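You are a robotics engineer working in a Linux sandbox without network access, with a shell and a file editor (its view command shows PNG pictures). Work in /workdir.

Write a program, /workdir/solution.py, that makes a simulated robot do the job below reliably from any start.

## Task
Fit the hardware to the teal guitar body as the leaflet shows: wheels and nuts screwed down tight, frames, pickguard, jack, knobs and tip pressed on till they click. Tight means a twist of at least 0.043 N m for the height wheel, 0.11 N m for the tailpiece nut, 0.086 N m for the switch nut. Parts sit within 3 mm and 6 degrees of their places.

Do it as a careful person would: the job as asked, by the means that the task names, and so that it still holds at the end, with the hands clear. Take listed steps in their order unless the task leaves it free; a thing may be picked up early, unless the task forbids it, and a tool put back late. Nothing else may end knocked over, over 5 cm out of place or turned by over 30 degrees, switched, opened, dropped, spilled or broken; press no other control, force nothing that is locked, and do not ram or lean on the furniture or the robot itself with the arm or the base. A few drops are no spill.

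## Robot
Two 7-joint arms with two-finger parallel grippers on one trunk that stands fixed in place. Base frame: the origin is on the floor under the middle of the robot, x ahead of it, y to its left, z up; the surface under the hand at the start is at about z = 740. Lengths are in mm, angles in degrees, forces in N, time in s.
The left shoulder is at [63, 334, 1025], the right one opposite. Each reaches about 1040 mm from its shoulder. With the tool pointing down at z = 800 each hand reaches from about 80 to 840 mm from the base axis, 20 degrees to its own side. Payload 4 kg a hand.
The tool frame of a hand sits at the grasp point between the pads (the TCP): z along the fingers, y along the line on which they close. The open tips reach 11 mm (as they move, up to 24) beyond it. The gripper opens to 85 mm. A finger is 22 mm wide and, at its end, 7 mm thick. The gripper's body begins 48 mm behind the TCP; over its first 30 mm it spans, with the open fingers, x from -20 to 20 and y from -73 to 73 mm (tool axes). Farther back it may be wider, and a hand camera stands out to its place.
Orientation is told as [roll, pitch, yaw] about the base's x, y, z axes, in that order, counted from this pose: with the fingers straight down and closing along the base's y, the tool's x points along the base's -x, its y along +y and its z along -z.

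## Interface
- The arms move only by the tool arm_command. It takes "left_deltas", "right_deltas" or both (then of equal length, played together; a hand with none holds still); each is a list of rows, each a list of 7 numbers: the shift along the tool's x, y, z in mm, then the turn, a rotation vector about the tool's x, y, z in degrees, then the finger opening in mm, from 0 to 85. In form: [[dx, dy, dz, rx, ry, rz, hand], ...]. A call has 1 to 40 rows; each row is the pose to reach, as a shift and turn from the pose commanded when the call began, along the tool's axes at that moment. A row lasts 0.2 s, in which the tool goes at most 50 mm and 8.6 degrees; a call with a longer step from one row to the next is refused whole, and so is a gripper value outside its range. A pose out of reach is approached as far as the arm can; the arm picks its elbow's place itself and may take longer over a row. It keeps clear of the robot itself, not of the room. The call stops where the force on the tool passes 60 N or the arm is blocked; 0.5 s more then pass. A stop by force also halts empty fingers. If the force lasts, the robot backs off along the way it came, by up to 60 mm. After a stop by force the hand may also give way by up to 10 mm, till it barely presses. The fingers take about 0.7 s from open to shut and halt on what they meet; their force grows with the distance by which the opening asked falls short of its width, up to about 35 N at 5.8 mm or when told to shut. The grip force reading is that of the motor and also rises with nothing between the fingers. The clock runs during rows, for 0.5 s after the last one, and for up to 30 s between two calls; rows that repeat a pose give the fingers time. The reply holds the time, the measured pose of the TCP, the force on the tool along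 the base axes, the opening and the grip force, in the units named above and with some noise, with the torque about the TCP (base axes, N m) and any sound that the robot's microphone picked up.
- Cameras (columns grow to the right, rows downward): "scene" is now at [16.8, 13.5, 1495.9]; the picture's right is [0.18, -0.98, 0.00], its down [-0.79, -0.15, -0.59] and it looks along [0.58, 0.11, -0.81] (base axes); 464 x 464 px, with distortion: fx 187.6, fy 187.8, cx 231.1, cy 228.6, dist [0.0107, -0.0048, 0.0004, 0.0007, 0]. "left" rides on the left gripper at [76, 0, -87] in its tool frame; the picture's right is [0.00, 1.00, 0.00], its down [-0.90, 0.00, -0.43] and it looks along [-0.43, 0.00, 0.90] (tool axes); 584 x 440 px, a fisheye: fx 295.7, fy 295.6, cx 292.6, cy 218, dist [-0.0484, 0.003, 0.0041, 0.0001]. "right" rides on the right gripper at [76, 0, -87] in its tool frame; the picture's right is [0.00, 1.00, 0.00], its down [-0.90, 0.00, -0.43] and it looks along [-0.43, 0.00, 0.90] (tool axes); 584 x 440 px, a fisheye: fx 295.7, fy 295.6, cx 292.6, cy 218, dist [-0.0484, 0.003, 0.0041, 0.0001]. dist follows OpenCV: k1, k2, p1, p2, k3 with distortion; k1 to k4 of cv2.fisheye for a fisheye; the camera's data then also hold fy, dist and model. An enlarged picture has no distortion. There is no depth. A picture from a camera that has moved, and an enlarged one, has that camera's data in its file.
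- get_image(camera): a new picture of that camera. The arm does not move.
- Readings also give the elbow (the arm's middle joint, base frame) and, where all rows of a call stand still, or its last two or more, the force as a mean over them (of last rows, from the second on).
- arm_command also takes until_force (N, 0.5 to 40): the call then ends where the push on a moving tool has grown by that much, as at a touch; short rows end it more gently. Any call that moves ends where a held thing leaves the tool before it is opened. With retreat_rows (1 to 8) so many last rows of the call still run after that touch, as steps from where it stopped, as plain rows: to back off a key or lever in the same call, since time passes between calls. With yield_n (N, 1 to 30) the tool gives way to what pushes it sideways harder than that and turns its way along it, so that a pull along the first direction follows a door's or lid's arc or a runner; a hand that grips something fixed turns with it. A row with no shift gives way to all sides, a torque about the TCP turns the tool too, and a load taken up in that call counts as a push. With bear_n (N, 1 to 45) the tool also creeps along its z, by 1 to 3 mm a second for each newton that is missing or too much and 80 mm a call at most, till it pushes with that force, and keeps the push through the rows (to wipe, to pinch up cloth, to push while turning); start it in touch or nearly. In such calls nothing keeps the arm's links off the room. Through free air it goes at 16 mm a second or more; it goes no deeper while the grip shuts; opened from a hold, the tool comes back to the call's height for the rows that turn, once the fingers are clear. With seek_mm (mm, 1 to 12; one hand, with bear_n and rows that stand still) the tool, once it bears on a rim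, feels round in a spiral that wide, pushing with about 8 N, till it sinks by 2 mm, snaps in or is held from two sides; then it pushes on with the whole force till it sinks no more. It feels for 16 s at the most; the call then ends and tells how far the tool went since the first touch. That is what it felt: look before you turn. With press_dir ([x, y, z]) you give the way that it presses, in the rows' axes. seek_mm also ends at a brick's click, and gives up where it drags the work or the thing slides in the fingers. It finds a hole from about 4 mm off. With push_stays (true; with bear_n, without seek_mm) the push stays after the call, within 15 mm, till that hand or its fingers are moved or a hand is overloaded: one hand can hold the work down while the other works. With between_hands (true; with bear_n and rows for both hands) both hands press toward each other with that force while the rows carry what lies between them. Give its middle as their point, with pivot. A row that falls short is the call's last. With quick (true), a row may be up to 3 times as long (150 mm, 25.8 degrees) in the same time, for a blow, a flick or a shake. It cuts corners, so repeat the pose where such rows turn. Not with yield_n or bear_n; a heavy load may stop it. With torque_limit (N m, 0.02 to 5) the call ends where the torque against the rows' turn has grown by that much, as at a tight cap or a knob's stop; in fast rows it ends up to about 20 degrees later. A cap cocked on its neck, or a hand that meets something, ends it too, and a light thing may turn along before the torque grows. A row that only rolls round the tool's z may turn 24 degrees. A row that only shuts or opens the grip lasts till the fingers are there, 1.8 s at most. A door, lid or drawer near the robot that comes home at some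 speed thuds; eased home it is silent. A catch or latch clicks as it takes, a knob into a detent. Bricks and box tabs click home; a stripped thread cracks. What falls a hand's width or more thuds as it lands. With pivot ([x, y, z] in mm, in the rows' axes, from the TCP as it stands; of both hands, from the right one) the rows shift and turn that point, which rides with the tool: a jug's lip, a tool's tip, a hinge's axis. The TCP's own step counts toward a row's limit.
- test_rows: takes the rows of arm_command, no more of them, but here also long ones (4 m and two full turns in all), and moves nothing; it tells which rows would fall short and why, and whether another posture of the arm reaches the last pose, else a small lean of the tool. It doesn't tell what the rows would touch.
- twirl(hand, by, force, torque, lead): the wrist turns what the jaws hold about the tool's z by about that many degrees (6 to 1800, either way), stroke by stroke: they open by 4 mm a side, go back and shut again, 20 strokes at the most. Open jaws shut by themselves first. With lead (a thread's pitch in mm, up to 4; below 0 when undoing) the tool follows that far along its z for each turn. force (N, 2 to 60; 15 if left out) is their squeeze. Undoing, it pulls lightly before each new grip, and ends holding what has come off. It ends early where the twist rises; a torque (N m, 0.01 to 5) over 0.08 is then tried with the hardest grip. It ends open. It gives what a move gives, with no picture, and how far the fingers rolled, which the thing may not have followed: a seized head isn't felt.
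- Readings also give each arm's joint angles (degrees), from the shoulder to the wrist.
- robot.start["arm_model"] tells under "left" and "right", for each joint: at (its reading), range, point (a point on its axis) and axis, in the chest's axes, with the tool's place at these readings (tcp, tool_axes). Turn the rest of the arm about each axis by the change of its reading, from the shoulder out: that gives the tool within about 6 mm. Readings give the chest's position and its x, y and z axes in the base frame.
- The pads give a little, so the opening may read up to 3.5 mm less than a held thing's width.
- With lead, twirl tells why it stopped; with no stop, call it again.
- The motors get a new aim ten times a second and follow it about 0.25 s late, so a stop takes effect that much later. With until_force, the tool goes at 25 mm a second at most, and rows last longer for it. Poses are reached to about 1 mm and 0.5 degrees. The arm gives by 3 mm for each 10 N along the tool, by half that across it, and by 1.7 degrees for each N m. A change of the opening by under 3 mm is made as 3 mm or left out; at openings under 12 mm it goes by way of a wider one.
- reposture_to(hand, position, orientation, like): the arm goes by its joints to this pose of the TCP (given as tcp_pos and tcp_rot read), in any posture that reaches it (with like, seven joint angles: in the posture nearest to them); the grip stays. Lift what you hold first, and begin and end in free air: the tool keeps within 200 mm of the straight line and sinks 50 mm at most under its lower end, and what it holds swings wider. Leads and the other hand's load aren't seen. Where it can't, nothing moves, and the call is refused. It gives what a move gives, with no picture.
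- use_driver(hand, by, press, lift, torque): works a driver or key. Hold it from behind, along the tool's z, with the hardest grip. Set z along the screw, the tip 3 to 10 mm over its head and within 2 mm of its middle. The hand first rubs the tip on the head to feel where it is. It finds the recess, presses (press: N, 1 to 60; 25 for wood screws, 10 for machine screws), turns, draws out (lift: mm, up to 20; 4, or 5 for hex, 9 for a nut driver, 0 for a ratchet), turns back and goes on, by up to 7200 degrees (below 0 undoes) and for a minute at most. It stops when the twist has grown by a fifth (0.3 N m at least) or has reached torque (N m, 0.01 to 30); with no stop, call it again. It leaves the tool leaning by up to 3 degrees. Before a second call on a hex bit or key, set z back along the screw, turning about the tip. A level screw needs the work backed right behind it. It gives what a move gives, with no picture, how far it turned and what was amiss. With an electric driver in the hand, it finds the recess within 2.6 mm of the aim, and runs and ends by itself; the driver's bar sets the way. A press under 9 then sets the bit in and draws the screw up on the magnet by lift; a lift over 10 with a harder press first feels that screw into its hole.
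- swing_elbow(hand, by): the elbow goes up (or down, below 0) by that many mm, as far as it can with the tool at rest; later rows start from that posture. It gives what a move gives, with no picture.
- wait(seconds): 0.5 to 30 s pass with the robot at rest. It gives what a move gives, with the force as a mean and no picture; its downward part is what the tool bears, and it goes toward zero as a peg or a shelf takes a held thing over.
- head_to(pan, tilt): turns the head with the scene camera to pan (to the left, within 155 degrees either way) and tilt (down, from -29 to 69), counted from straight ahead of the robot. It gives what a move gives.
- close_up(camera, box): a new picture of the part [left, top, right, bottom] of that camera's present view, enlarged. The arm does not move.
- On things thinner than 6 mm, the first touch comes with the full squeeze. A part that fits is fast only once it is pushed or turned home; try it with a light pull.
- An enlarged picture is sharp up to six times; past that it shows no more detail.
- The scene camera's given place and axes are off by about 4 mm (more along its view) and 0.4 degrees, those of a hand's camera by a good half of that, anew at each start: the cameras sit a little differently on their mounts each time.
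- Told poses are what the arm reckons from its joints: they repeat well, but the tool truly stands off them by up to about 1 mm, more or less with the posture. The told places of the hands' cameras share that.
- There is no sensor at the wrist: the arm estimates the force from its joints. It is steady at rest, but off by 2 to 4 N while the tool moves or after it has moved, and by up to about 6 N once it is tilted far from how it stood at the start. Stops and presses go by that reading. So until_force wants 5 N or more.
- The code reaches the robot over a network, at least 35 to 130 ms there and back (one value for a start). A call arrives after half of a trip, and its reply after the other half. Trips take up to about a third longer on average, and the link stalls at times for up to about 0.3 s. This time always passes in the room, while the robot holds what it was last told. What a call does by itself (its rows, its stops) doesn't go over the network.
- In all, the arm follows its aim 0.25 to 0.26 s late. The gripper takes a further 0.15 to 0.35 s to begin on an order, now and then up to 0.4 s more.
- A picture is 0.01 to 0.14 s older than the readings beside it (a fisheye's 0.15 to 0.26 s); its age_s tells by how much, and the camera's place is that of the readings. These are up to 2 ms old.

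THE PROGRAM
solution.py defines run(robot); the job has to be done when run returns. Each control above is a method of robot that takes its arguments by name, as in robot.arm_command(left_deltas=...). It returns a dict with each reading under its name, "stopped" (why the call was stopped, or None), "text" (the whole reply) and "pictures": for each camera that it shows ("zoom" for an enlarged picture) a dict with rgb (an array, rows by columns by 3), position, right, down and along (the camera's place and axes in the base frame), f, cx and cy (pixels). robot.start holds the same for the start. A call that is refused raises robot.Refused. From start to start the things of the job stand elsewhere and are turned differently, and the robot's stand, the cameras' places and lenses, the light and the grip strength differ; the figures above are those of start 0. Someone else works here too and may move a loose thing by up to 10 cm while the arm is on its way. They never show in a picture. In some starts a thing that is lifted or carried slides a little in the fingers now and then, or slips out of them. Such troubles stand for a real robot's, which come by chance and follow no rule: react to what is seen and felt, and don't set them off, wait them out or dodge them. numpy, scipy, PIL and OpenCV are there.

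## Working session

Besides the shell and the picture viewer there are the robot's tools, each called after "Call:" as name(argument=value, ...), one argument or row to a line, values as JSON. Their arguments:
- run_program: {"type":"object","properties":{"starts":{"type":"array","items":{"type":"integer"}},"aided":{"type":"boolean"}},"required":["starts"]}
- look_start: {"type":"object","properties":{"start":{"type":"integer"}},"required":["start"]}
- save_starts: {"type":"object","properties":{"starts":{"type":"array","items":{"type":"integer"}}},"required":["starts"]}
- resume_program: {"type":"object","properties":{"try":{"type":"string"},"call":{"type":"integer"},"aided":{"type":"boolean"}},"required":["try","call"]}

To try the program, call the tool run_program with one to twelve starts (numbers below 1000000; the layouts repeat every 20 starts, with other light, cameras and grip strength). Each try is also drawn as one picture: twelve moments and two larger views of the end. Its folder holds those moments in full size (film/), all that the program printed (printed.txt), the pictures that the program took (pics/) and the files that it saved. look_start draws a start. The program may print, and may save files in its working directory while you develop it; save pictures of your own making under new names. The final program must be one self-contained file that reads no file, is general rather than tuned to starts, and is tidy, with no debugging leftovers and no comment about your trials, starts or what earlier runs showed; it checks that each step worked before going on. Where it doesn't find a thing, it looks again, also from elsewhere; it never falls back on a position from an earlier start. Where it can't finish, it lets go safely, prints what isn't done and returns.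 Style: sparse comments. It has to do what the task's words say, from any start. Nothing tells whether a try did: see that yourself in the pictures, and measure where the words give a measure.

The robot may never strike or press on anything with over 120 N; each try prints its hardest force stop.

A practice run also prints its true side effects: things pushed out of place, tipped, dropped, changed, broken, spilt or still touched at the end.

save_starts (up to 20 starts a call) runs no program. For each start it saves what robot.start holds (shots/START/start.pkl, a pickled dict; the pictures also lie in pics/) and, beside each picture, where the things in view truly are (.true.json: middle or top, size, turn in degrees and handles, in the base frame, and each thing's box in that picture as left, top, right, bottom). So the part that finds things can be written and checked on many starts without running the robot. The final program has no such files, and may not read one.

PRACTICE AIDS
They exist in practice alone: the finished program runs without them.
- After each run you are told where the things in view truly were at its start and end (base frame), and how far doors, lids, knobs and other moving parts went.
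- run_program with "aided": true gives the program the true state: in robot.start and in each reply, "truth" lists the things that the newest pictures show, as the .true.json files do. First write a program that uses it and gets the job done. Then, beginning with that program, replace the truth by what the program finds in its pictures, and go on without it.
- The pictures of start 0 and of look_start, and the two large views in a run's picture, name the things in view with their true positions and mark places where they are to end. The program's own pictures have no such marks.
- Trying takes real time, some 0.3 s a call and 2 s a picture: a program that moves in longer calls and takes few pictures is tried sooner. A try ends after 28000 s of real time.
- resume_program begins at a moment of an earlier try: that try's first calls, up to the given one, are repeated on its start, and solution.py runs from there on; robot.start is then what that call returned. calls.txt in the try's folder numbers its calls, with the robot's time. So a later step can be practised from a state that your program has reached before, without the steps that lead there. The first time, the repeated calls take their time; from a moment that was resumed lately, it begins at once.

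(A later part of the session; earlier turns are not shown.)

```bash
cd /workdir && ls && ls dev && wc -l dev/p*.py && cat dev/mk.sh
```

```text
__pycache__
dev
pics
runs
shots
solution.py
start0
M_left.pkl
M_right.pkl
ba.py
ba2.py
base.py
bodies.pkl
bodyfind.py
ca.py
cal0.pkl
cl.sh
dbg.py
dims.py
ds.py
e1.py
e2.py
e3.py
e4.py
e5.py
e6.py
e7.py
e8.py
ed.py
ev.sh
ex.py
ex.sh
fake.py
fe.py
fl.py
hd.py
hook.py
ih.py
lg.sh
mk.sh
nt.py
p1_vision.py
p2_models.py
p3_arm.py
p4_bench.py
p5_job.py
q7.py
rec.py
rg.sh
rz.py
sc.py
sm.py
st.py
t.py
t2.py
t3.py
tc.sh
th.py
tn.py
tr.py
truth0.pkl
v023
v032
v037
vw.py
x1.py
x2.py
x3.py
x4.py
x5.py
x6.py
x7.py
x8.py
  403 dev/p1_vision.py
  316 dev/p2_models.py
  188 dev/p3_arm.py
  256 dev/p4_bench.py
  577 dev/p5_job.py
 1740 total
#!/bin/sh
# mk.sh [extra python line ...] : dev build
cd /workdir/dev; cat p1_vision.py p2_models.py p3_arm.py p4_bench.py p5_job.py rec.py hook.py > ../solution.py
for l in "$@"; do printf '%s\n' "$l" >> ../solution.py; done
(cd /tmp && python3 /workdir/solution.py)
```

```bash
cd /workdir/dev && cat p1_vision.py p2_models.py
```

```text
"""Fits the hardware to the teal guitar body, step by step as the leaflet shows."""
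import functools
import itertools
import re

import cv2
import numpy as np
from scipy.spatial import ConvexHull, KDTree
from scipy.spatial.transform import Rotation

# ---------------------------------------------------------------- geometry

FLIP = np.diag([-1.0, 1.0, -1.0])
UP = np.array([0.0, 0.0, 1.0])


def turn(vector):
    return Rotation.from_rotvec(vector, degrees=True).as_matrix()


def turn_of(matrix):
    return Rotation.from_matrix(matrix[:3, :3]).as_rotvec(degrees=True)


def pose(place=(0, 0, 0), yaw=0.0, axes=None):
    result = np.eye(4)
    result[:3, :3] = turn([0, 0, yaw]) if axes is None else axes
    result[:3, 3] = place
    return result


def inverse(frame):
    return pose(-frame[:3, :3].T @ frame[:3, 3], axes=frame[:3, :3].T)


def carry(frame, points):
    return np.asarray(points, float) @ frame[:3, :3].T + frame[:3, 3]


def raised(frame, by):
    return pose([0, 0, by]) @ frame


def swung(frame, angles):
    return [frame @ pose(yaw=angle) for angle in angles]


def yaw_of(frame):
    return np.degrees(np.arctan2(frame[1, 0] - frame[0, 1], frame[0, 0] + frame[1, 1]))


def tilt_of(frame):
    return np.degrees(np.arccos(np.clip(frame[2, 2], -1, 1)))


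def attitude(yaw, lean=(0, 0)):
    """A hand's axes, its fingers leaning from the vertical toward the level vector lean (degrees)."""
    return turn([lean[1], -lean[0], 0]) @ turn([0, 0, yaw])


def lean_of(frame):
    vector = turn_of(frame[:3, :3] @ turn([0, 0, -yaw_of(frame)]))
    return np.array([-vector[1], vector[0]])


def angle_between(a, b):
    return norm(turn_of(inverse(a) @ b))


def wrap(angle, period=360.0):
    return (angle + period / 2) % period - period / 2


def norm(vectors):
    return np.linalg.norm(vectors, axis=-1)


def unit(vectors):
    return vectors / (norm(vectors)[..., None] + 1e-12)


def heading(angle):
    return np.stack([np.cos(np.radians(angle)), np.sin(np.radians(angle))], -1)


def bearing_of(vector):
    return np.degrees(np.arctan2(vector[1], vector[0]))


def at_height(points, z):
    points = np.asarray(points, float)
    return np.concatenate([points, np.full_like(points[..., :1], z)], -1)


def circle(radius, at=(0, 0)):
    return radius * heading(np.arange(0, 360, 7.5)) + at


def oblong(length, width, radius=0.0, at=(0, 0)):
    corners = np.array([[1, 1], [-1, 1], [-1, -1], [1, -1]]) * [length / 2 - radius, width / 2 - radius]
    if not radius:
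        return corners + at
    return np.vstack([c + radius * heading(90 * i + np.linspace(1, 89, 8)) for i, c in enumerate(corners)]) + at


def depth_in(outline, point):
    return cv2.pointPolygonTest(np.float32(outline), (float(point[0]), float(point[1])), True)


def hull_of(points):
    return cv2.convexHull(np.float32(points[:, :2]))[:, 0].astype(float)


def grid(xs, ys):
    return np.array([(x, y) for x in xs for y in ys], float)


def border(outline, gap):
    sides = zip(outline, np.roll(outline, -1, 0))
    return np.vstack([np.linspace(a, b, int(norm(b - a) / gap) + 1, False) for a, b in sides])


def spread(outline, gap):
    """Points along an outline and all over its inside."""
    inner = grid(*map(np.arange, outline.min(0), outline.max(0), (gap, gap)))
    return np.vstack([border(outline, gap), inner[[depth_in(outline, point) > 0 for point in inner]]])


def cheapest_first(options):
    return sorted(options, key=lambda option: option[0])


def best_of(results):
    return max(results, key=lambda result: result[0])


def traced(loop, flat):
    """Points and tangents of a closed line, spread evenly along its flat image."""
    lengths = norm(np.roll(flat, -1, 0) - flat)
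    ends = np.cumsum(lengths)
    count = int(np.clip(5 * np.sqrt(ends[-1]), 8, 160))
    along = (np.arange(count) + 0.5) * ends[-1] / count
    i = np.searchsorted(ends, along)
    sides = (np.roll(loop, -1, 0) - loop)[i]
    return loop[i] + sides * (1 - (ends[i] - along) / lengths[i])[:, None], unit(sides)


class Shape:
    """Edges to look for, round solids whose contours are edges too, and the convex blocks that hide edges."""

    def __init__(self):
        self.points, self.tangents = np.zeros((0, 3)), np.zeros((0, 3))
        self.blocks, self.rounds = [], []

    def add(self, points, tangents):
        self.points = np.vstack([self.points, points])
        self.tangents = np.vstack([self.tangents, np.broadcast_to(tangents, np.shape(points))])
        return self

    def line(self, a, b, count):
        return self.add(np.linspace(a, b, count), unit(np.subtract(b, a)))

    def rim(self, outline, z):
        return self.add(*traced(at_height(outline, z), outline))

    def solid(self, corners):
        faces = np.unique(ConvexHull(corners).equations.round(5), axis=0)
        self.blocks.append((faces[:, :3], -faces[:, 3] - 0.1, corners))
        return self

    def block(self, outline, bottom, top):
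        return self.solid(np.vstack([at_height(outline, bottom), at_height(outline, top)]))

    def slab(self, outline, bottom, top):
        return self.block(outline, bottom, top).rim(outline, bottom).rim(outline, top)

    def contour(self, layers):
        self.rounds.append(np.vstack([at_height(outline, z) for outline, z in layers]))
        return self

    def lathe(self, profile, rims=(), at=(0, 0)):
        """A round solid and its sharp rims, both given as (radius, height) pairs."""
        self.contour((circle(radius, at), z) for radius, z in profile)
        for radius, z in rims:
            self.rim(circle(radius, at), z)
        return self.solid(self.rounds[-1][::3])

    def join(self, other, frame):
        axes, place = frame[:3, :3], frame[:3, 3]
        self.blocks += [(planes @ axes.T, limits + planes @ axes.T @ place, carry(frame, corners))
                        for planes, limits, corners in other.blocks]
        self.rounds += [carry(frame, corners) for corners in other.rounds]
        return self.add(carry(frame, other.points), other.tangents @ axes.T)

    def only(self, wanted):
        shape, keep = Shape(), np.array([wanted(point) for point in self.points], bool)
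        shape.blocks, shape.rounds = self.blocks, [corners for corners in self.rounds if wanted(corners.mean(0))]
        return shape.add(self.points[keep], self.tangents[keep])

    def hides(self, points, eye):
        hidden = np.zeros(len(points), bool)
        rays = unit(eye - points)
        for planes, limits, corners in self.blocks:
            middle = corners.mean(0)
            near = np.flatnonzero(norm(np.cross(middle - points, rays)) < norm(corners - middle).max())
            rate = rays[near] @ planes.T
            crossing = (limits - points[near] @ planes.T) / np.where(abs(rate) < 1e-9, 1e-9, rate)
            enter = np.where(rate <= -1e-9, crossing, 0).max(1, initial=0)
            leave = np.where(rate > -1e-9, crossing, np.inf).min(1, initial=np.inf)
            hidden[near] |= (enter < leave) & (enter < norm(eye - points[near]))
        return hidden

    def edges(self, eye):
        lines = [(self.points, self.tangents)]
        for corners in self.rounds:
            sight = corners.mean(0) - eye
            flat = np.float32(unit(corners - eye) @ np.linalg.svd(sight[None])[2][1:].T * norm(sight))
            loop = cv2.convexHull(flat, returnPoints=False)[:, 0]
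            lines.append(traced(corners[loop], flat[loop]))
        points, tangents = map(np.vstack, zip(*lines))
        seen = ~self.hides(points, eye)
        return points[seen], tangents[seen]

    def corners(self):
        return np.vstack([corners for _, _, corners in self.blocks])

    def skin(self):
        tops = [corners[corners[:, 2] == corners[:, 2].max()] for _, _, corners in self.blocks]
        return np.vstack([self.corners(), *(at_height(spread(top[:, :2], 5), top[0, 2]) for top in tops)])


# ---------------------------------------------------------------- pictures

def project(picture, camera, points):
    local = carry(inverse(camera), points)
    if picture.get("model") == "fisheye":
        off = norm(local[..., :2]) + 1e-9
        angle = np.arctan2(off, local[..., 2])
        bent = angle * np.polyval([*picture["dist"][::-1], 1], angle ** 2)
        flat = local[..., :2] * (bent / off)[..., None]
    else:
        flat = local[..., :2] / np.maximum(local[..., 2:], 1e-3)
    return flat * [picture["f"], picture.get("fy", picture["f"])] + [picture["cx"], picture["cy"]]


def told_camera(picture):
    return pose(picture["position"], axes=np.array([picture[k] for k in ("right", "down", "along")]).T)


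def patch(middle, half):
    return at_height(oblong(*np.broadcast_to(half, 2) * 2, 0, middle[:2]), middle[2])


def enlarge(robot, name, lens, camera, points):
    size = np.array(lens["rgb"].shape[1::-1])
    spots = project(lens, camera, points).clip(0, size)
    half = min(max(np.ptp(spots, axis=0).max() / 2, 44), size[1] / 2)
    middle = np.clip((spots.min(0) + spots.max(0)) / 2, half, size - half)
    box = [int(edge) for edge in (*(middle - half), *(middle + half))]
    return robot.close_up(camera=name, box=box)["pictures"]["zoom"]


class Plan:
    """A picture redrawn on a level plane: rows run along x, columns along y."""

    def __init__(self, picture, camera, middle, half, grain, blockers=()):
        self.eye, self.z, self.grain, self.blockers = camera[:3, 3], middle[2], float(grain), list(blockers)
        self.origin = np.subtract(middle[:2], half)
        rows, columns = (np.broadcast_to(half, 2) * 2 / grain).astype(int)
        rgb = picture["rgb"]
        shrink = norm(np.diff(project(picture, camera, [middle, np.add(middle, [0, grain, 0])]), axis=0))[0]
        if shrink > 1.3:
            rgb = cv2.GaussianBlur(rgb, (0, 0), min(0.4 * shrink, 5))
        cells = np.moveaxis(np.mgrid[:rows, :columns], 0, -1)
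        source = project(picture, camera, self.spot(cells)).clip(-9, 9999).astype(np.float32)
        self.rgb = cv2.remap(rgb, source, None, cv2.INTER_LINEAR, borderMode=cv2.BORDER_REPLICATE)
        self.valid = ((source > 2) & (source < np.array(rgb.shape[1::-1]) - 3)).all(-1)
        level = np.log(self.rgb.astype(np.float32) + 14)
        mix = np.float32([[0.33, 0.34, 0.33], [1.2, -1.2, 0], [0, 1.0, -1.0]])
        self.tone = cv2.GaussianBlur(cv2.transform(level, mix), (0, 0), 0.9)
        self.slopes = [cv2.Sobel(self.tone, -1, *order, scale=0.125) for order in ((0, 1), (1, 0))]
        self.maps = {}

    def spot(self, cells, z=None):
        points = at_height(self.origin + np.asarray(cells) * self.grain, self.z)
        return points if z is None else self.eye + (points - self.eye) * (z - self.eye[2]) / (self.z - self.eye[2])

    def cell(self, points):
        rays = points - self.eye
        return (self.eye[:2] + rays[..., :2] * (self.z - self.eye[2]) / rays[..., 2:] - self.origin) / self.grain

    def sample(self, image, cells):
        return cv2.remap(image, np.float32(cells[..., ::-1]), None, cv2.INTER_LINEAR)

    def tones(self, points):
        return self.sample(self.tone, self.cell(points)[None])[0]

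    def shows(self, points):
        cells = self.cell(points).round().astype(int)
        seen = ((cells >= 2) & (cells < np.array(self.valid.shape) - 2)).all(1)
        seen[seen] = self.valid[tuple(cells[seen].T)]
        for shape, frame in self.blockers:
            back = inverse(frame)
            seen &= ~shape.hides(carry(back, points), carry(back, self.eye))
        return seen

    def edges(self, shape, frame):
        points, tangents = shape.edges(carry(inverse(frame), self.eye))
        seen = self.shows(carry(frame, points))
        return points[seen], tangents[seen]

    def normals(self, frame, points, tangents):
        cells = self.cell(carry(frame, points))
        return cells, unit(self.cell(carry(frame, points + 0.1 * tangents)) - cells) @ [[0, -1], [1, 0]]

    def edge_maps(self, stride, pad):
        if (stride, pad) not in self.maps:
            a, b = self.slopes
            aa, ab, bb = (cv2.blur((p * q).sum(-1), (3, 3)) for p, q in ((a, a), (a, b), (b, b)))
            across = [np.sqrt(abs(c * c * aa + 2 * c * s * ab + s * s * bb))
                      for c, s in np.float32(heading(np.arange(8) * 22.5))]
            floor = 1.5 * np.median(across[0][self.valid]) if self.valid.any() else 0
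            kernel = np.ones((stride | 1, stride | 1), np.uint8)
            sharp = [np.maximum(across[k] - 0.7 * across[k - 4] - floor, 0) * self.valid for k in range(8)]
            self.maps[stride, pad] = np.array([np.pad(cv2.dilate(e / (e + 0.025), kernel), pad) for e in sharp])
        return self.maps[stride, pad]

    def scan(self, shape, frames, reach, step):
        """The (score, frame) pairs that match best among the frames, each shifted level by up to reach."""
        stride = max(1, round(step / self.grain))
        count = int(np.ceil(reach / self.grain / stride))
        pad = count * stride
        maps = self.edge_maps(stride, pad)
        totals = np.zeros((len(frames), 2 * count + 1, 2 * count + 1), np.float32)
        heights = np.full(len(frames), self.z)
        for n, frame in enumerate(frames):
            points, tangents = self.edges(shape, frame)
            if len(points) >= 12:
                cells, normals = self.normals(frame, points, tangents)
                ways = np.round(np.arctan2(normals[:, 1], normals[:, 0]) * 8 / np.pi).astype(int) % 8
                for way, (i, j) in zip(ways.tolist(), cells.round().astype(int).tolist()):
                    totals[n] += maps[way, i:i + 2 * pad + 1:stride, j:j + 2 * pad + 1:stride]
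                totals[n] /= len(points) + 3
                heights[n] = carry(frame, points)[:, 2].mean()
        best, found = totals.max(0), []
        peaks = np.argwhere(best >= cv2.dilate(best, np.ones((7, 7), np.uint8)))
        for i, j in peaks[np.argsort(-best[tuple(peaks.T)])[:8]]:
            n = totals[:, i, j].argmax()
            scale = stride * self.grain * (self.eye[2] - heights[n]) / (self.eye[2] - self.z)
            found.append((float(best[i, j]), pose([(i - count) * scale, (j - count) * scale, 0]) @ frames[n]))
        return found

    def nearest_edges(self, cells, normals, span):
        span = max(span / self.grain, 2.0)
        offsets = np.arange(-np.ceil(span) - 1, np.ceil(span) + 1.1, 0.5)
        across = 0
        for aside in (-1.5, 0, 1.5):
            line = (cells + aside * normals[:, ::-1] * [1, -1])[:, None] + offsets[:, None] * normals[:, None]
            across = across + sum(self.sample(self.slopes[k], line) * normals[:, k, None, None] for k in (0, 1)) / 3
        strength = norm(across)
        before, here, after = strength[:, :-2], strength[:, 1:-1], strength[:, 2:]
        clear = here ** 2 / (here ** 2 + 0.02 ** 2)
        merit = clear * here ** 0.3 * (here > before) * (here >= after) * np.exp(-(offsets[1:-1] / span) ** 2)
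        pick = (np.arange(len(cells)), merit.argmax(1))
        bend = np.minimum(before[pick] - 2 * here[pick] + after[pick], -1e-9)
< truncated lines 366-423 >
..., -67), (-78, -142)]
JACK_HOLE = (75, 128)
SWITCH = (88, -147)
HOLLOWS = [*(oblong(69, 37, 0, at) for at in CAVITIES), oblong(56, 50, 0, (0, -193)), circle(7, JACK_HOLE)]
MAT = oblong(350, 468, 0, (0, -16))
LEAFLET_BASE = oblong(193, 420, 0, (96.5, 0))
LEAFLET_SLOPE = pose([0, 0, 8], axes=turn([0, -60, 0]))
GAPE = 12.0  # how much wider than a part the fingers open
APPROACH = 75.0  # a hand stops this far short of a part to look at it
STEEPEST = 57  # the most that a hand leans
SURE = 0.52  # the trust in a find from which on the search for it ends
DETOUR = 16.0  # the cost of having to set a part down and take it anew


def body_shape():
    shape = Shape().rim(circle(7.15, JACK_HOLE), 0)
    for spots, radius, foot, bevel, crown in (
            (POSTS, 6, 0, 1.35, (5.5, 2)), (POSTS, 2, 2, 23.5, (1, 25)),
            (STUDS, 8, 0, 2.35, (7.5, 3)), (STUDS, 4, 3, 17.5, (3, 19)),
            (GUARD_PINS, 6, 0, 5.5, (5.6, 6)), (GUARD_PINS, 2, 6, 10, (1, 11)),
            ([SWITCH], 6, 0, 8.8, (5.1, 10)), ([SWITCH], 2, 10, 23, (1, 24)), (SHAFTS, 3, 0, 13, (2, 14))):
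        for at in spots:
            shape.lathe([(radius, foot), (radius, bevel), crown], [crown], at)
    for at in CAVITIES:
        shape.rim(oblong(69.1, 37.1, 0, at), 0)
    for side in (-28, 28):
        shape.line([side, -170, 0], [side, -208, 0], 14)
    return shape.line([-25, -168, 0], [25, -168, 0], 18)


def leaflet_shape():
    sheet = Shape().rim(oblong(297, 420, 0, (148.5, 0)), 0)
    for x in (93.5, 180, 266):
        sheet.line([x, -195, 0], [x, 195, 0], 30)
    for y in (-99, 0, 99):
        sheet.line([10, y, 0], [262, y, 0], 24)
    return Shape().join(sheet, LEAFLET_SLOPE)


def tailpiece_shape():
    shape = Shape().slab(oblong(103.6, 19.8, 9.9), 0, 4.8).block(oblong(58, 17.5, 2), 4.8, 14.5)
    for x in (-41, 41):
        shape.rim(circle(4.4, (x, 0)), 4.9)
    return shape.rim(oblong(58.6, 17.6, 2), 14)


def bridge_shape():
    shape = Shape().slab(oblong(88, 14.6, 7.3), 0, 9.7)
    for x in (-37, 37):
        shape.rim(circle(2.5, (x, 0)), 9.9)
    for k in range(6):
        saddle = oblong(8.2, 2.4, 0, ((k - 2.5) * 10.3, 0))
        shape.block(saddle, 9.7, 13.5).rim(saddle, 13.5)
    return shape


def pickup_shape():
    shape = Shape().slab(oblong(65.6, 35.4, 3), 0, 1.5)
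    for y in (-9, 9):
        coil = oblong(68, 17.6, 8.8, (0, y))
        shape.block(coil, 1.5, 25).rim(coil, 24.9).contour([(coil, 1.5), (coil, 24.9)])
        for k in range(6):
            shape.rim(circle(2.2, ((k - 2.5) * 10.2, y)), 25.3)
    return shape


def frame_shape():
    shape = Shape()
    for z in (0.1, 7.6):
        shape.rim(oblong(89, 46.1, 2.8), z).rim(oblong(69.6, 37.3), z)
    for side in (-1, 1):
        shape.block(oblong(85, 4.2, 0, (0, side * 20.8)), 0, 7.6).block(oblong(9.6, 42, 0, (side * 39.6, 0)), 0, 7.6)
    return shape


def holed(outline, thickness, radius, holes):
    shape = Shape().slab(outline, 0, thickness)
    for x in holes:
        shape.rim(circle(radius, (x, 0)), thickness)
    return shape


def washer(radius, bore, foot, top, bevel):
    crown = (radius - bevel, top)
    return [(radius, foot + bevel / 2), (radius, top - bevel), crown], [crown, (bore, top)]


def cap(radius, bore, shoulder, crown, rims):
    profile = [(radius - 0.5, 0), (radius, 0.5), (radius, shoulder), crown]
    return Shape().lathe(profile, [(bore, 0), *rims])


def jack_shape():
    shape = Shape().lathe([(6.8, 0), (6.8, 11)], [(6.8, 0)])
    shape.lathe([(12.3, 11), (12.3, 12.4), (11.7, 13)], [(12.3, 11), (11.7, 13)])
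    return shape.lathe(*washer(8, 3.7, 13, 21.9, 0.6)).rim(circle(3.1), 21.9)


def tip_depth(opening):
    return 24.1 - 57 * (1 - np.sqrt(1 - ((opening - 12) / 114) ** 2))


def gripper_shape(opening):
    shape, tip = Shape(), -tip_depth(opening)
    for side in (-1, 1):
        pad, seam, back = (side * (opening / 2 + out) for out in (0, 1.55, 6.6))
        shape.line([-11, seam, tip + 3.3], [-11, back - side, tip + 3.3], 16)
        shape.line([-11, seam, tip + 37.2], [-11, back - side, tip + 37.2], 8)
        shape.line([-11, back, tip + 5], [-11, back, tip + 35], 16)
        shape.line([-11, seam, tip + 5], [-11, seam, tip + 35], 16)
        shape.line([10.9, pad, tip + 5], [10.9, pad, tip + 25], 12)
        shape.line([-7, pad, tip], [7, pad, tip], 10)
        shape.block(oblong(22, 7, 0, (0, pad + side * 3.5)), tip, tip + 38)
        shape.block(oblong(16, 15, 0, (0, pad + side * 7.5)), tip + 6, tip + 38)
        shape.block(oblong(40, 30, 0, (0, pad + side * 15)), tip + 36, 50)
    return shape.block(oblong(36, 140), 52, 80)


def hand_boxes(shut, wide):
    """The room that a hand needs as it shuts: spans along x and |y|, and the lowest z."""
    tip, inner, outer = -tip_depth(shut), shut / 2, wide / 2
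    return [(-11, 11, inner, outer + 7, tip), (-8, 8, inner, outer + 15, tip + 6), (-20, 20, 0, outer + 32, tip + 36),
            (-20, 20, 0, 73, 40), (-48, 48, 0, 48, 70), (-105, 0, 0, 28, 60)]


def clearance(frame, boxes, points):
    x, y, z = carry(inverse(frame), points).T
    return min(np.max([x0 - x, x - x1, y0 - abs(y), abs(y) - y1, z0 - z], 0).min(initial=99)
               for x0, x1, y0, y1, z0 in boxes)


def lowest(frame, boxes):
    return carry(frame, [(x, y, z0) for x0, x1, _, y1, z0 in boxes for x in (x0, x1) for y in (-y1, y1)])[:, 2].min()


def pinches(holds, grip, ledge, roll_cost):
    """Yields (cost, hand frame, width) for grips from above; a round thing, taken from any side, needs no roll."""
    spins, rolls = ((0, 180), range(-9, 10, 3)) if roll_cost else (range(0, 360, 15), [0])
    for (along, yaw, width, cost), spin, pitch, roll in itertools.product(holds, spins, range(-39, 40, 3), rolls):
        droop = np.sin(np.radians([abs(pitch), abs(roll)])) @ [11, width / 2 + 7]
        tips = pose([along, 0, max(grip, ledge + droop)], yaw + spin)
        hand = tips @ pose(axes=turn([roll, 0, 0]) @ turn([0, pitch, 0])) @ pose(UP * tip_depth(width))
        yield cost + abs(pitch) + abs(roll) * roll_cost, hand, width


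def nips(width):
    """Grips with the pads' corners, for a thin round thing on the ground that level fingertips would climb."""
    for spin, pitch, side in itertools.product(range(0, 360, 15), (10, 16, 24, 33), (-1, 1)):
        tips = pose(-2 * UP, spin) @ pose(axes=turn([0, side * pitch, 0]))
        yield (pitch - 10) / 2, tips @ pose([-8 * side, 0, tip_depth(width)]), width


def crosswise(width, near, far):
    """Holds across a long part: at its middle and, at a cost, toward either end."""
    return [(along, 0, width, cost) for along, cost in ((0, 0), (near, 10), (-near, 10), (far, 20), (-far, 20))]


class Kind:
    def __init__(self, name, shape, width, height, grip, period=0, holds=(), ledge=1.0, stand=0.0, tilts=(),
                 thumbs=0, boss=0, tint=None, match=0.57):
        self.name, self.shape, self.width, self.height = name, shape, width, height
        self.grip = grip  # height of the fingertips over its foot
        self.period = period  # the turn after which it looks the same, 0 if round
        self.holds = holds or [(0, 0, width, 0)]  # place along it, turn of the hand, width, cost
        self.ledge = ledge  # the fingertips' corners stay this far over the ground
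        self.stand = stand  # height of the stand that it comes on
        self.tilts = (0, *tilts)  # turns about its x at which it comes to rest
        self.thumbs, self.boss = thumbs, boss  # the opening of the fingers that press it, and what rises between them
        self.tint = tint or (lambda light, red, yellow: True)
        self.match = match  # the least score of its edges in a close look
        self.skin = shape.skin()
        self.radius = max(norm(self.skin[:, :2]).max(), height / 2)
        self.grain = max(0.1, (self.radius + 12) / 260)
        self.hull = hull_of(self.skin)
        self.outline = shape.only(lambda point: not period or depth_in(self.hull, point) < 2)
        self.large = self.radius > 15  # large enough to show its height and slant in one picture
        self.slender = np.ptp(self.skin[:, 0]) > 85 - GAPE  # too long to be held by its ends
        self.rests = [pose(z * UP) for z in (stand, 12 - stand)[:1 + self.large]] + list(map(self.rest, tilts))

    def rest(self, tilt):
        """Its frame when it lies on the ground at a tilt, its middle over the origin."""
        frame = pose(axes=turn([tilt, 0, 0])) @ pose(-UP * self.height / 2)
        return raised(frame, -carry(frame, self.skin)[:, 2].min())

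    def turns(self, spot, rest, gap):
        """Its frames at a rest on a spot, turned all round in steps that move its rim by gap."""
        period = 360 if abs(rest[2, 2]) < 0.9 else self.period or 1
        angles = wrap(np.arange(0, period, np.degrees(gap / self.radius)), period)
        return [frame @ rest for frame in swung(spot, angles)]

    @functools.cache
    def grasps(self, stand):
        """Ways to hold it when it stands upright, as (cost, hand frame, width), the cheapest first."""
        if self.height < 3 and not (stand or self.period):
            return cheapest_first(nips(self.width))
        return cheapest_first(pinches(self.holds, self.grip, self.ledge - stand, self.period and (3 if stand else 25)))

    @functools.cache
    def rescues(self, tilt):
        """Ways to hold it when it lies toppled; by the cheap ones it can be set down at a lesser tilt."""
        rest, goal = self.rest(tilt), min(other for other in self.tilts if other >= tilt - 90)
        width, length, height = np.ptp(carry(rest, self.skin), axis=0)
        holds = crosswise(length, 10, 20) if self.slender else [(0, 0, length, DETOUR + 3), (0, 90, width, DETOUR)]
        found = [(cost, inverse(rest) @ hand, span)
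                 for cost, hand, span in pinches(holds, 0.35 * height if self.slender else 2, 1, 3)]
        if self.slender:
            return cheapest_first(found)
        waist = self.skin[self.skin[:, 0] > width / 2 - 1]
        waist, boxes = np.insert(spread(hull_of(waist[:, 1:]), 1.5), 0, 0, 1), hand_boxes(width, width + GAPE)
        shifts = np.insert(grid(range(-12, 13), np.arange(-12, 16, 0.5)), 1, 0, 1)
        for spin, pitch in itertools.product((-90, 90), np.arange(tilt - goal - STEEPEST, STEEPEST + 1, 3)):
            tips = pose(UP * self.height / 2, axes=turn([pitch - tilt, 0, 0]) @ turn([0, 0, spin]))
            hand = tips @ pose(UP * tip_depth(width))
            x, _, z = (carry(inverse(tips), waist) - shifts[:, None]).T
            cover = np.minimum(11 - abs(x), z).clip(0, 3).mean(0) / 3
            for frame, least in ((rest @ hand, 0.8), (self.rest(goal) @ hand, -1)):
                cover *= min(lowest(frame, boxes) - least, lowest(frame, boxes[2:]) - 5) + shifts @ frame[2, :3] > 0
            best = np.argmax(cover - norm(shifts) / 100)
            if cover[best] > 0.15:
                cost = max(pitch, tilt - goal - pitch) / 30 + 5 * (1 - cover[best])
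                found += [(cost, pose(yaw=yaw) @ hand @ pose(shifts[best]), width)
                          for yaw in (range(0, 360, self.period or 30) if tilt == 180 else [0])]
        return cheapest_first(found)


class Site:
    """Where a part goes. Its foot passes the height entry, slides on to caught and ends at seat."""

    def __init__(self, kind, at, entry, caught, seat, yaw=0, clicks=False, pitch=0.0, twist=0.0, squeeze=0.0):
        self.kind, self.at, self.yaw = kind, at, yaw
        self.entry, self.caught, self.seat = entry, caught, seat
        self.clicks, self.pitch, self.twist, self.squeeze = clicks, pitch, twist, squeeze

    def frame(self, height):
        return pose([*self.at, height], self.yaw)


BODY_SKIN = np.vstack([at_height(spread(OUTLINE, 8), 0), body_shape().skin()])
LEAFLET_SKIN = np.array([(x, y, min(10 + 1.74 * x, 268)) for x, y in spread(LEAFLET_BASE, 12)])
LEAFLET_BULK = Shape().solid(np.vstack([LEAFLET_SKIN, at_height(LEAFLET_BASE, 0)]) * 1.07 - [7, 0, 0])


def chrome(light, red, yellow):
    return yellow < 0.55


def gold(light, red, yellow):
    return yellow > 0.55


def amber(light, red, yellow):
    return red > 0.52 and yellow > 0.6


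TAILPIECE = Kind("tailpiece", tailpiece_shape(), 20, 16, 1.5, period=180, tilts=(90, 180), match=0.53,
                 holds=crosswise(20, 16, 40))
BRIDGE = Kind("bridge", bridge_shape(), 15, 14, 2, period=180, tilts=(90, 146, 180), holds=crosswise(15, 20, 35))
PICKUP = Kind("pickup", pickup_shape(), 36, 25.5, 15, period=180, tilts=(90, 180),
              holds=[*crosswise(36, 10, 20), (0, 90, 68, 6)])
FRAME = Kind("pickup frame", frame_shape(), 46, 8, 2, period=180, tilts=(90,), thumbs=39,
             holds=[*crosswise(46, 25, 38), (-39.7, 90, 10, 6), (39.7, 90, 10, 6)])
PLATE = Kind("control plate", holed(oblong(166.4, 32.3, 16.15), 2.2, 3.3, (-66, -22, 22, 66)), 32, 2, -2, period=180,
             ledge=-0.5, stand=12, holds=crosswise(32, 44, 66))
GUARD = Kind("pickguard", holed(GUARD_OUTLINE, 2.8, 2.3, (-37.5, 37.5)), 54, 3, -3, period=360,
             ledge=-0.5, stand=12, thumbs=12,
             holds=[(17, 0, 55, 0), (-20, 0, 51, 10), (32, 0, 55, 10), (-38, 0, 49, 20), (48, 0, 53, 20)])
RING = Kind("switch ring", holed(circle(16.85), 2, 6.45, [0]), 33, 2, -2, ledge=-0.5, stand=12)
WHEEL = Kind("height wheel", Shape().lathe(*washer(8.75, 2.3, 0, 7.9, 0.35)), 17, 8, 1.5, tilts=(90,))
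NUT = Kind("tailpiece nut", cap(8.85, 4.3, 10.6, (7.1, 13.2), [(7.1, 13.2)] * 2), 18, 14, 3, tilts=(90, 180),
           tint=chrome, match=0.5)
KNOB = Kind("knob", cap(9.4, 3.3, 15.8, (7.1, 18.3), [(8.9, 0)]), 19, 19, 4, tilts=(90, 180), tint=gold)
SWITCH_NUT = Kind("switch nut", Shape().lathe(*washer(9.75, 6.2, 0, 7.9, 0.35)), 19, 8, 1.5, tilts=(90,),
                  tint=chrome, match=0.54)
TIP = Kind("switch tip", cap(5.5, 2.3, 14.5, (4.05, 17.3), [(5, 0), (4.05, 17.3)]), 11, 18, 5, tilts=(90, 180),
           tint=amber)
JACK = Kind("jack", jack_shape(), 16, 22, 15, ledge=13.3, tilts=(63.5, 116, 180), thumbs=18, boss=9,
            tint=chrome, match=0.5)

STEPS = [
    Site(TAILPIECE, (0, 50), 19, 3, 3),
    *(Site(WHEEL, at, 25, 4.2, 2, pitch=0.7, twist=0.043, squeeze=4) for at in POSTS),
    Site(BRIDGE, (0, 0), 25, 10, 10),
    *(Site(NUT, at, 19, 16.5, 8.5, pitch=1.25, twist=0.11, squeeze=8) for at in STUDS),
    Site(PICKUP, CAVITIES[0], 0, -12, -12),
    Site(PICKUP, CAVITIES[1], 0, -12, -12),
    Site(GUARD, np.mean(GUARD_PINS, 0), 11, 7.5, 6, yaw=90, clicks=True),
    *(Site(FRAME, at, 13.5, 1.6, 0, clicks=True) for at in CAVITIES),
    Site(JACK, JACK_HOLE, 0, -5, -11, clicks=True),
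    Site(PLATE, np.mean(SHAFTS, 0), 15, 3, 0, yaw=90),
    *(Site(KNOB, at, 15, 4.2, 3, clicks=True) for at in SHAFTS),
    Site(RING, SWITCH, 24, 3, 0),
    Site(SWITCH_NUT, SWITCH, 24, 7.8, 2, pitch=1.0, twist=0.086, squeeze=8),
    Site(TIP, SWITCH, 24, 19.6, 15.5, clicks=True),
]
KINDS = list(dict.fromkeys(site.kind for site in STEPS))
```

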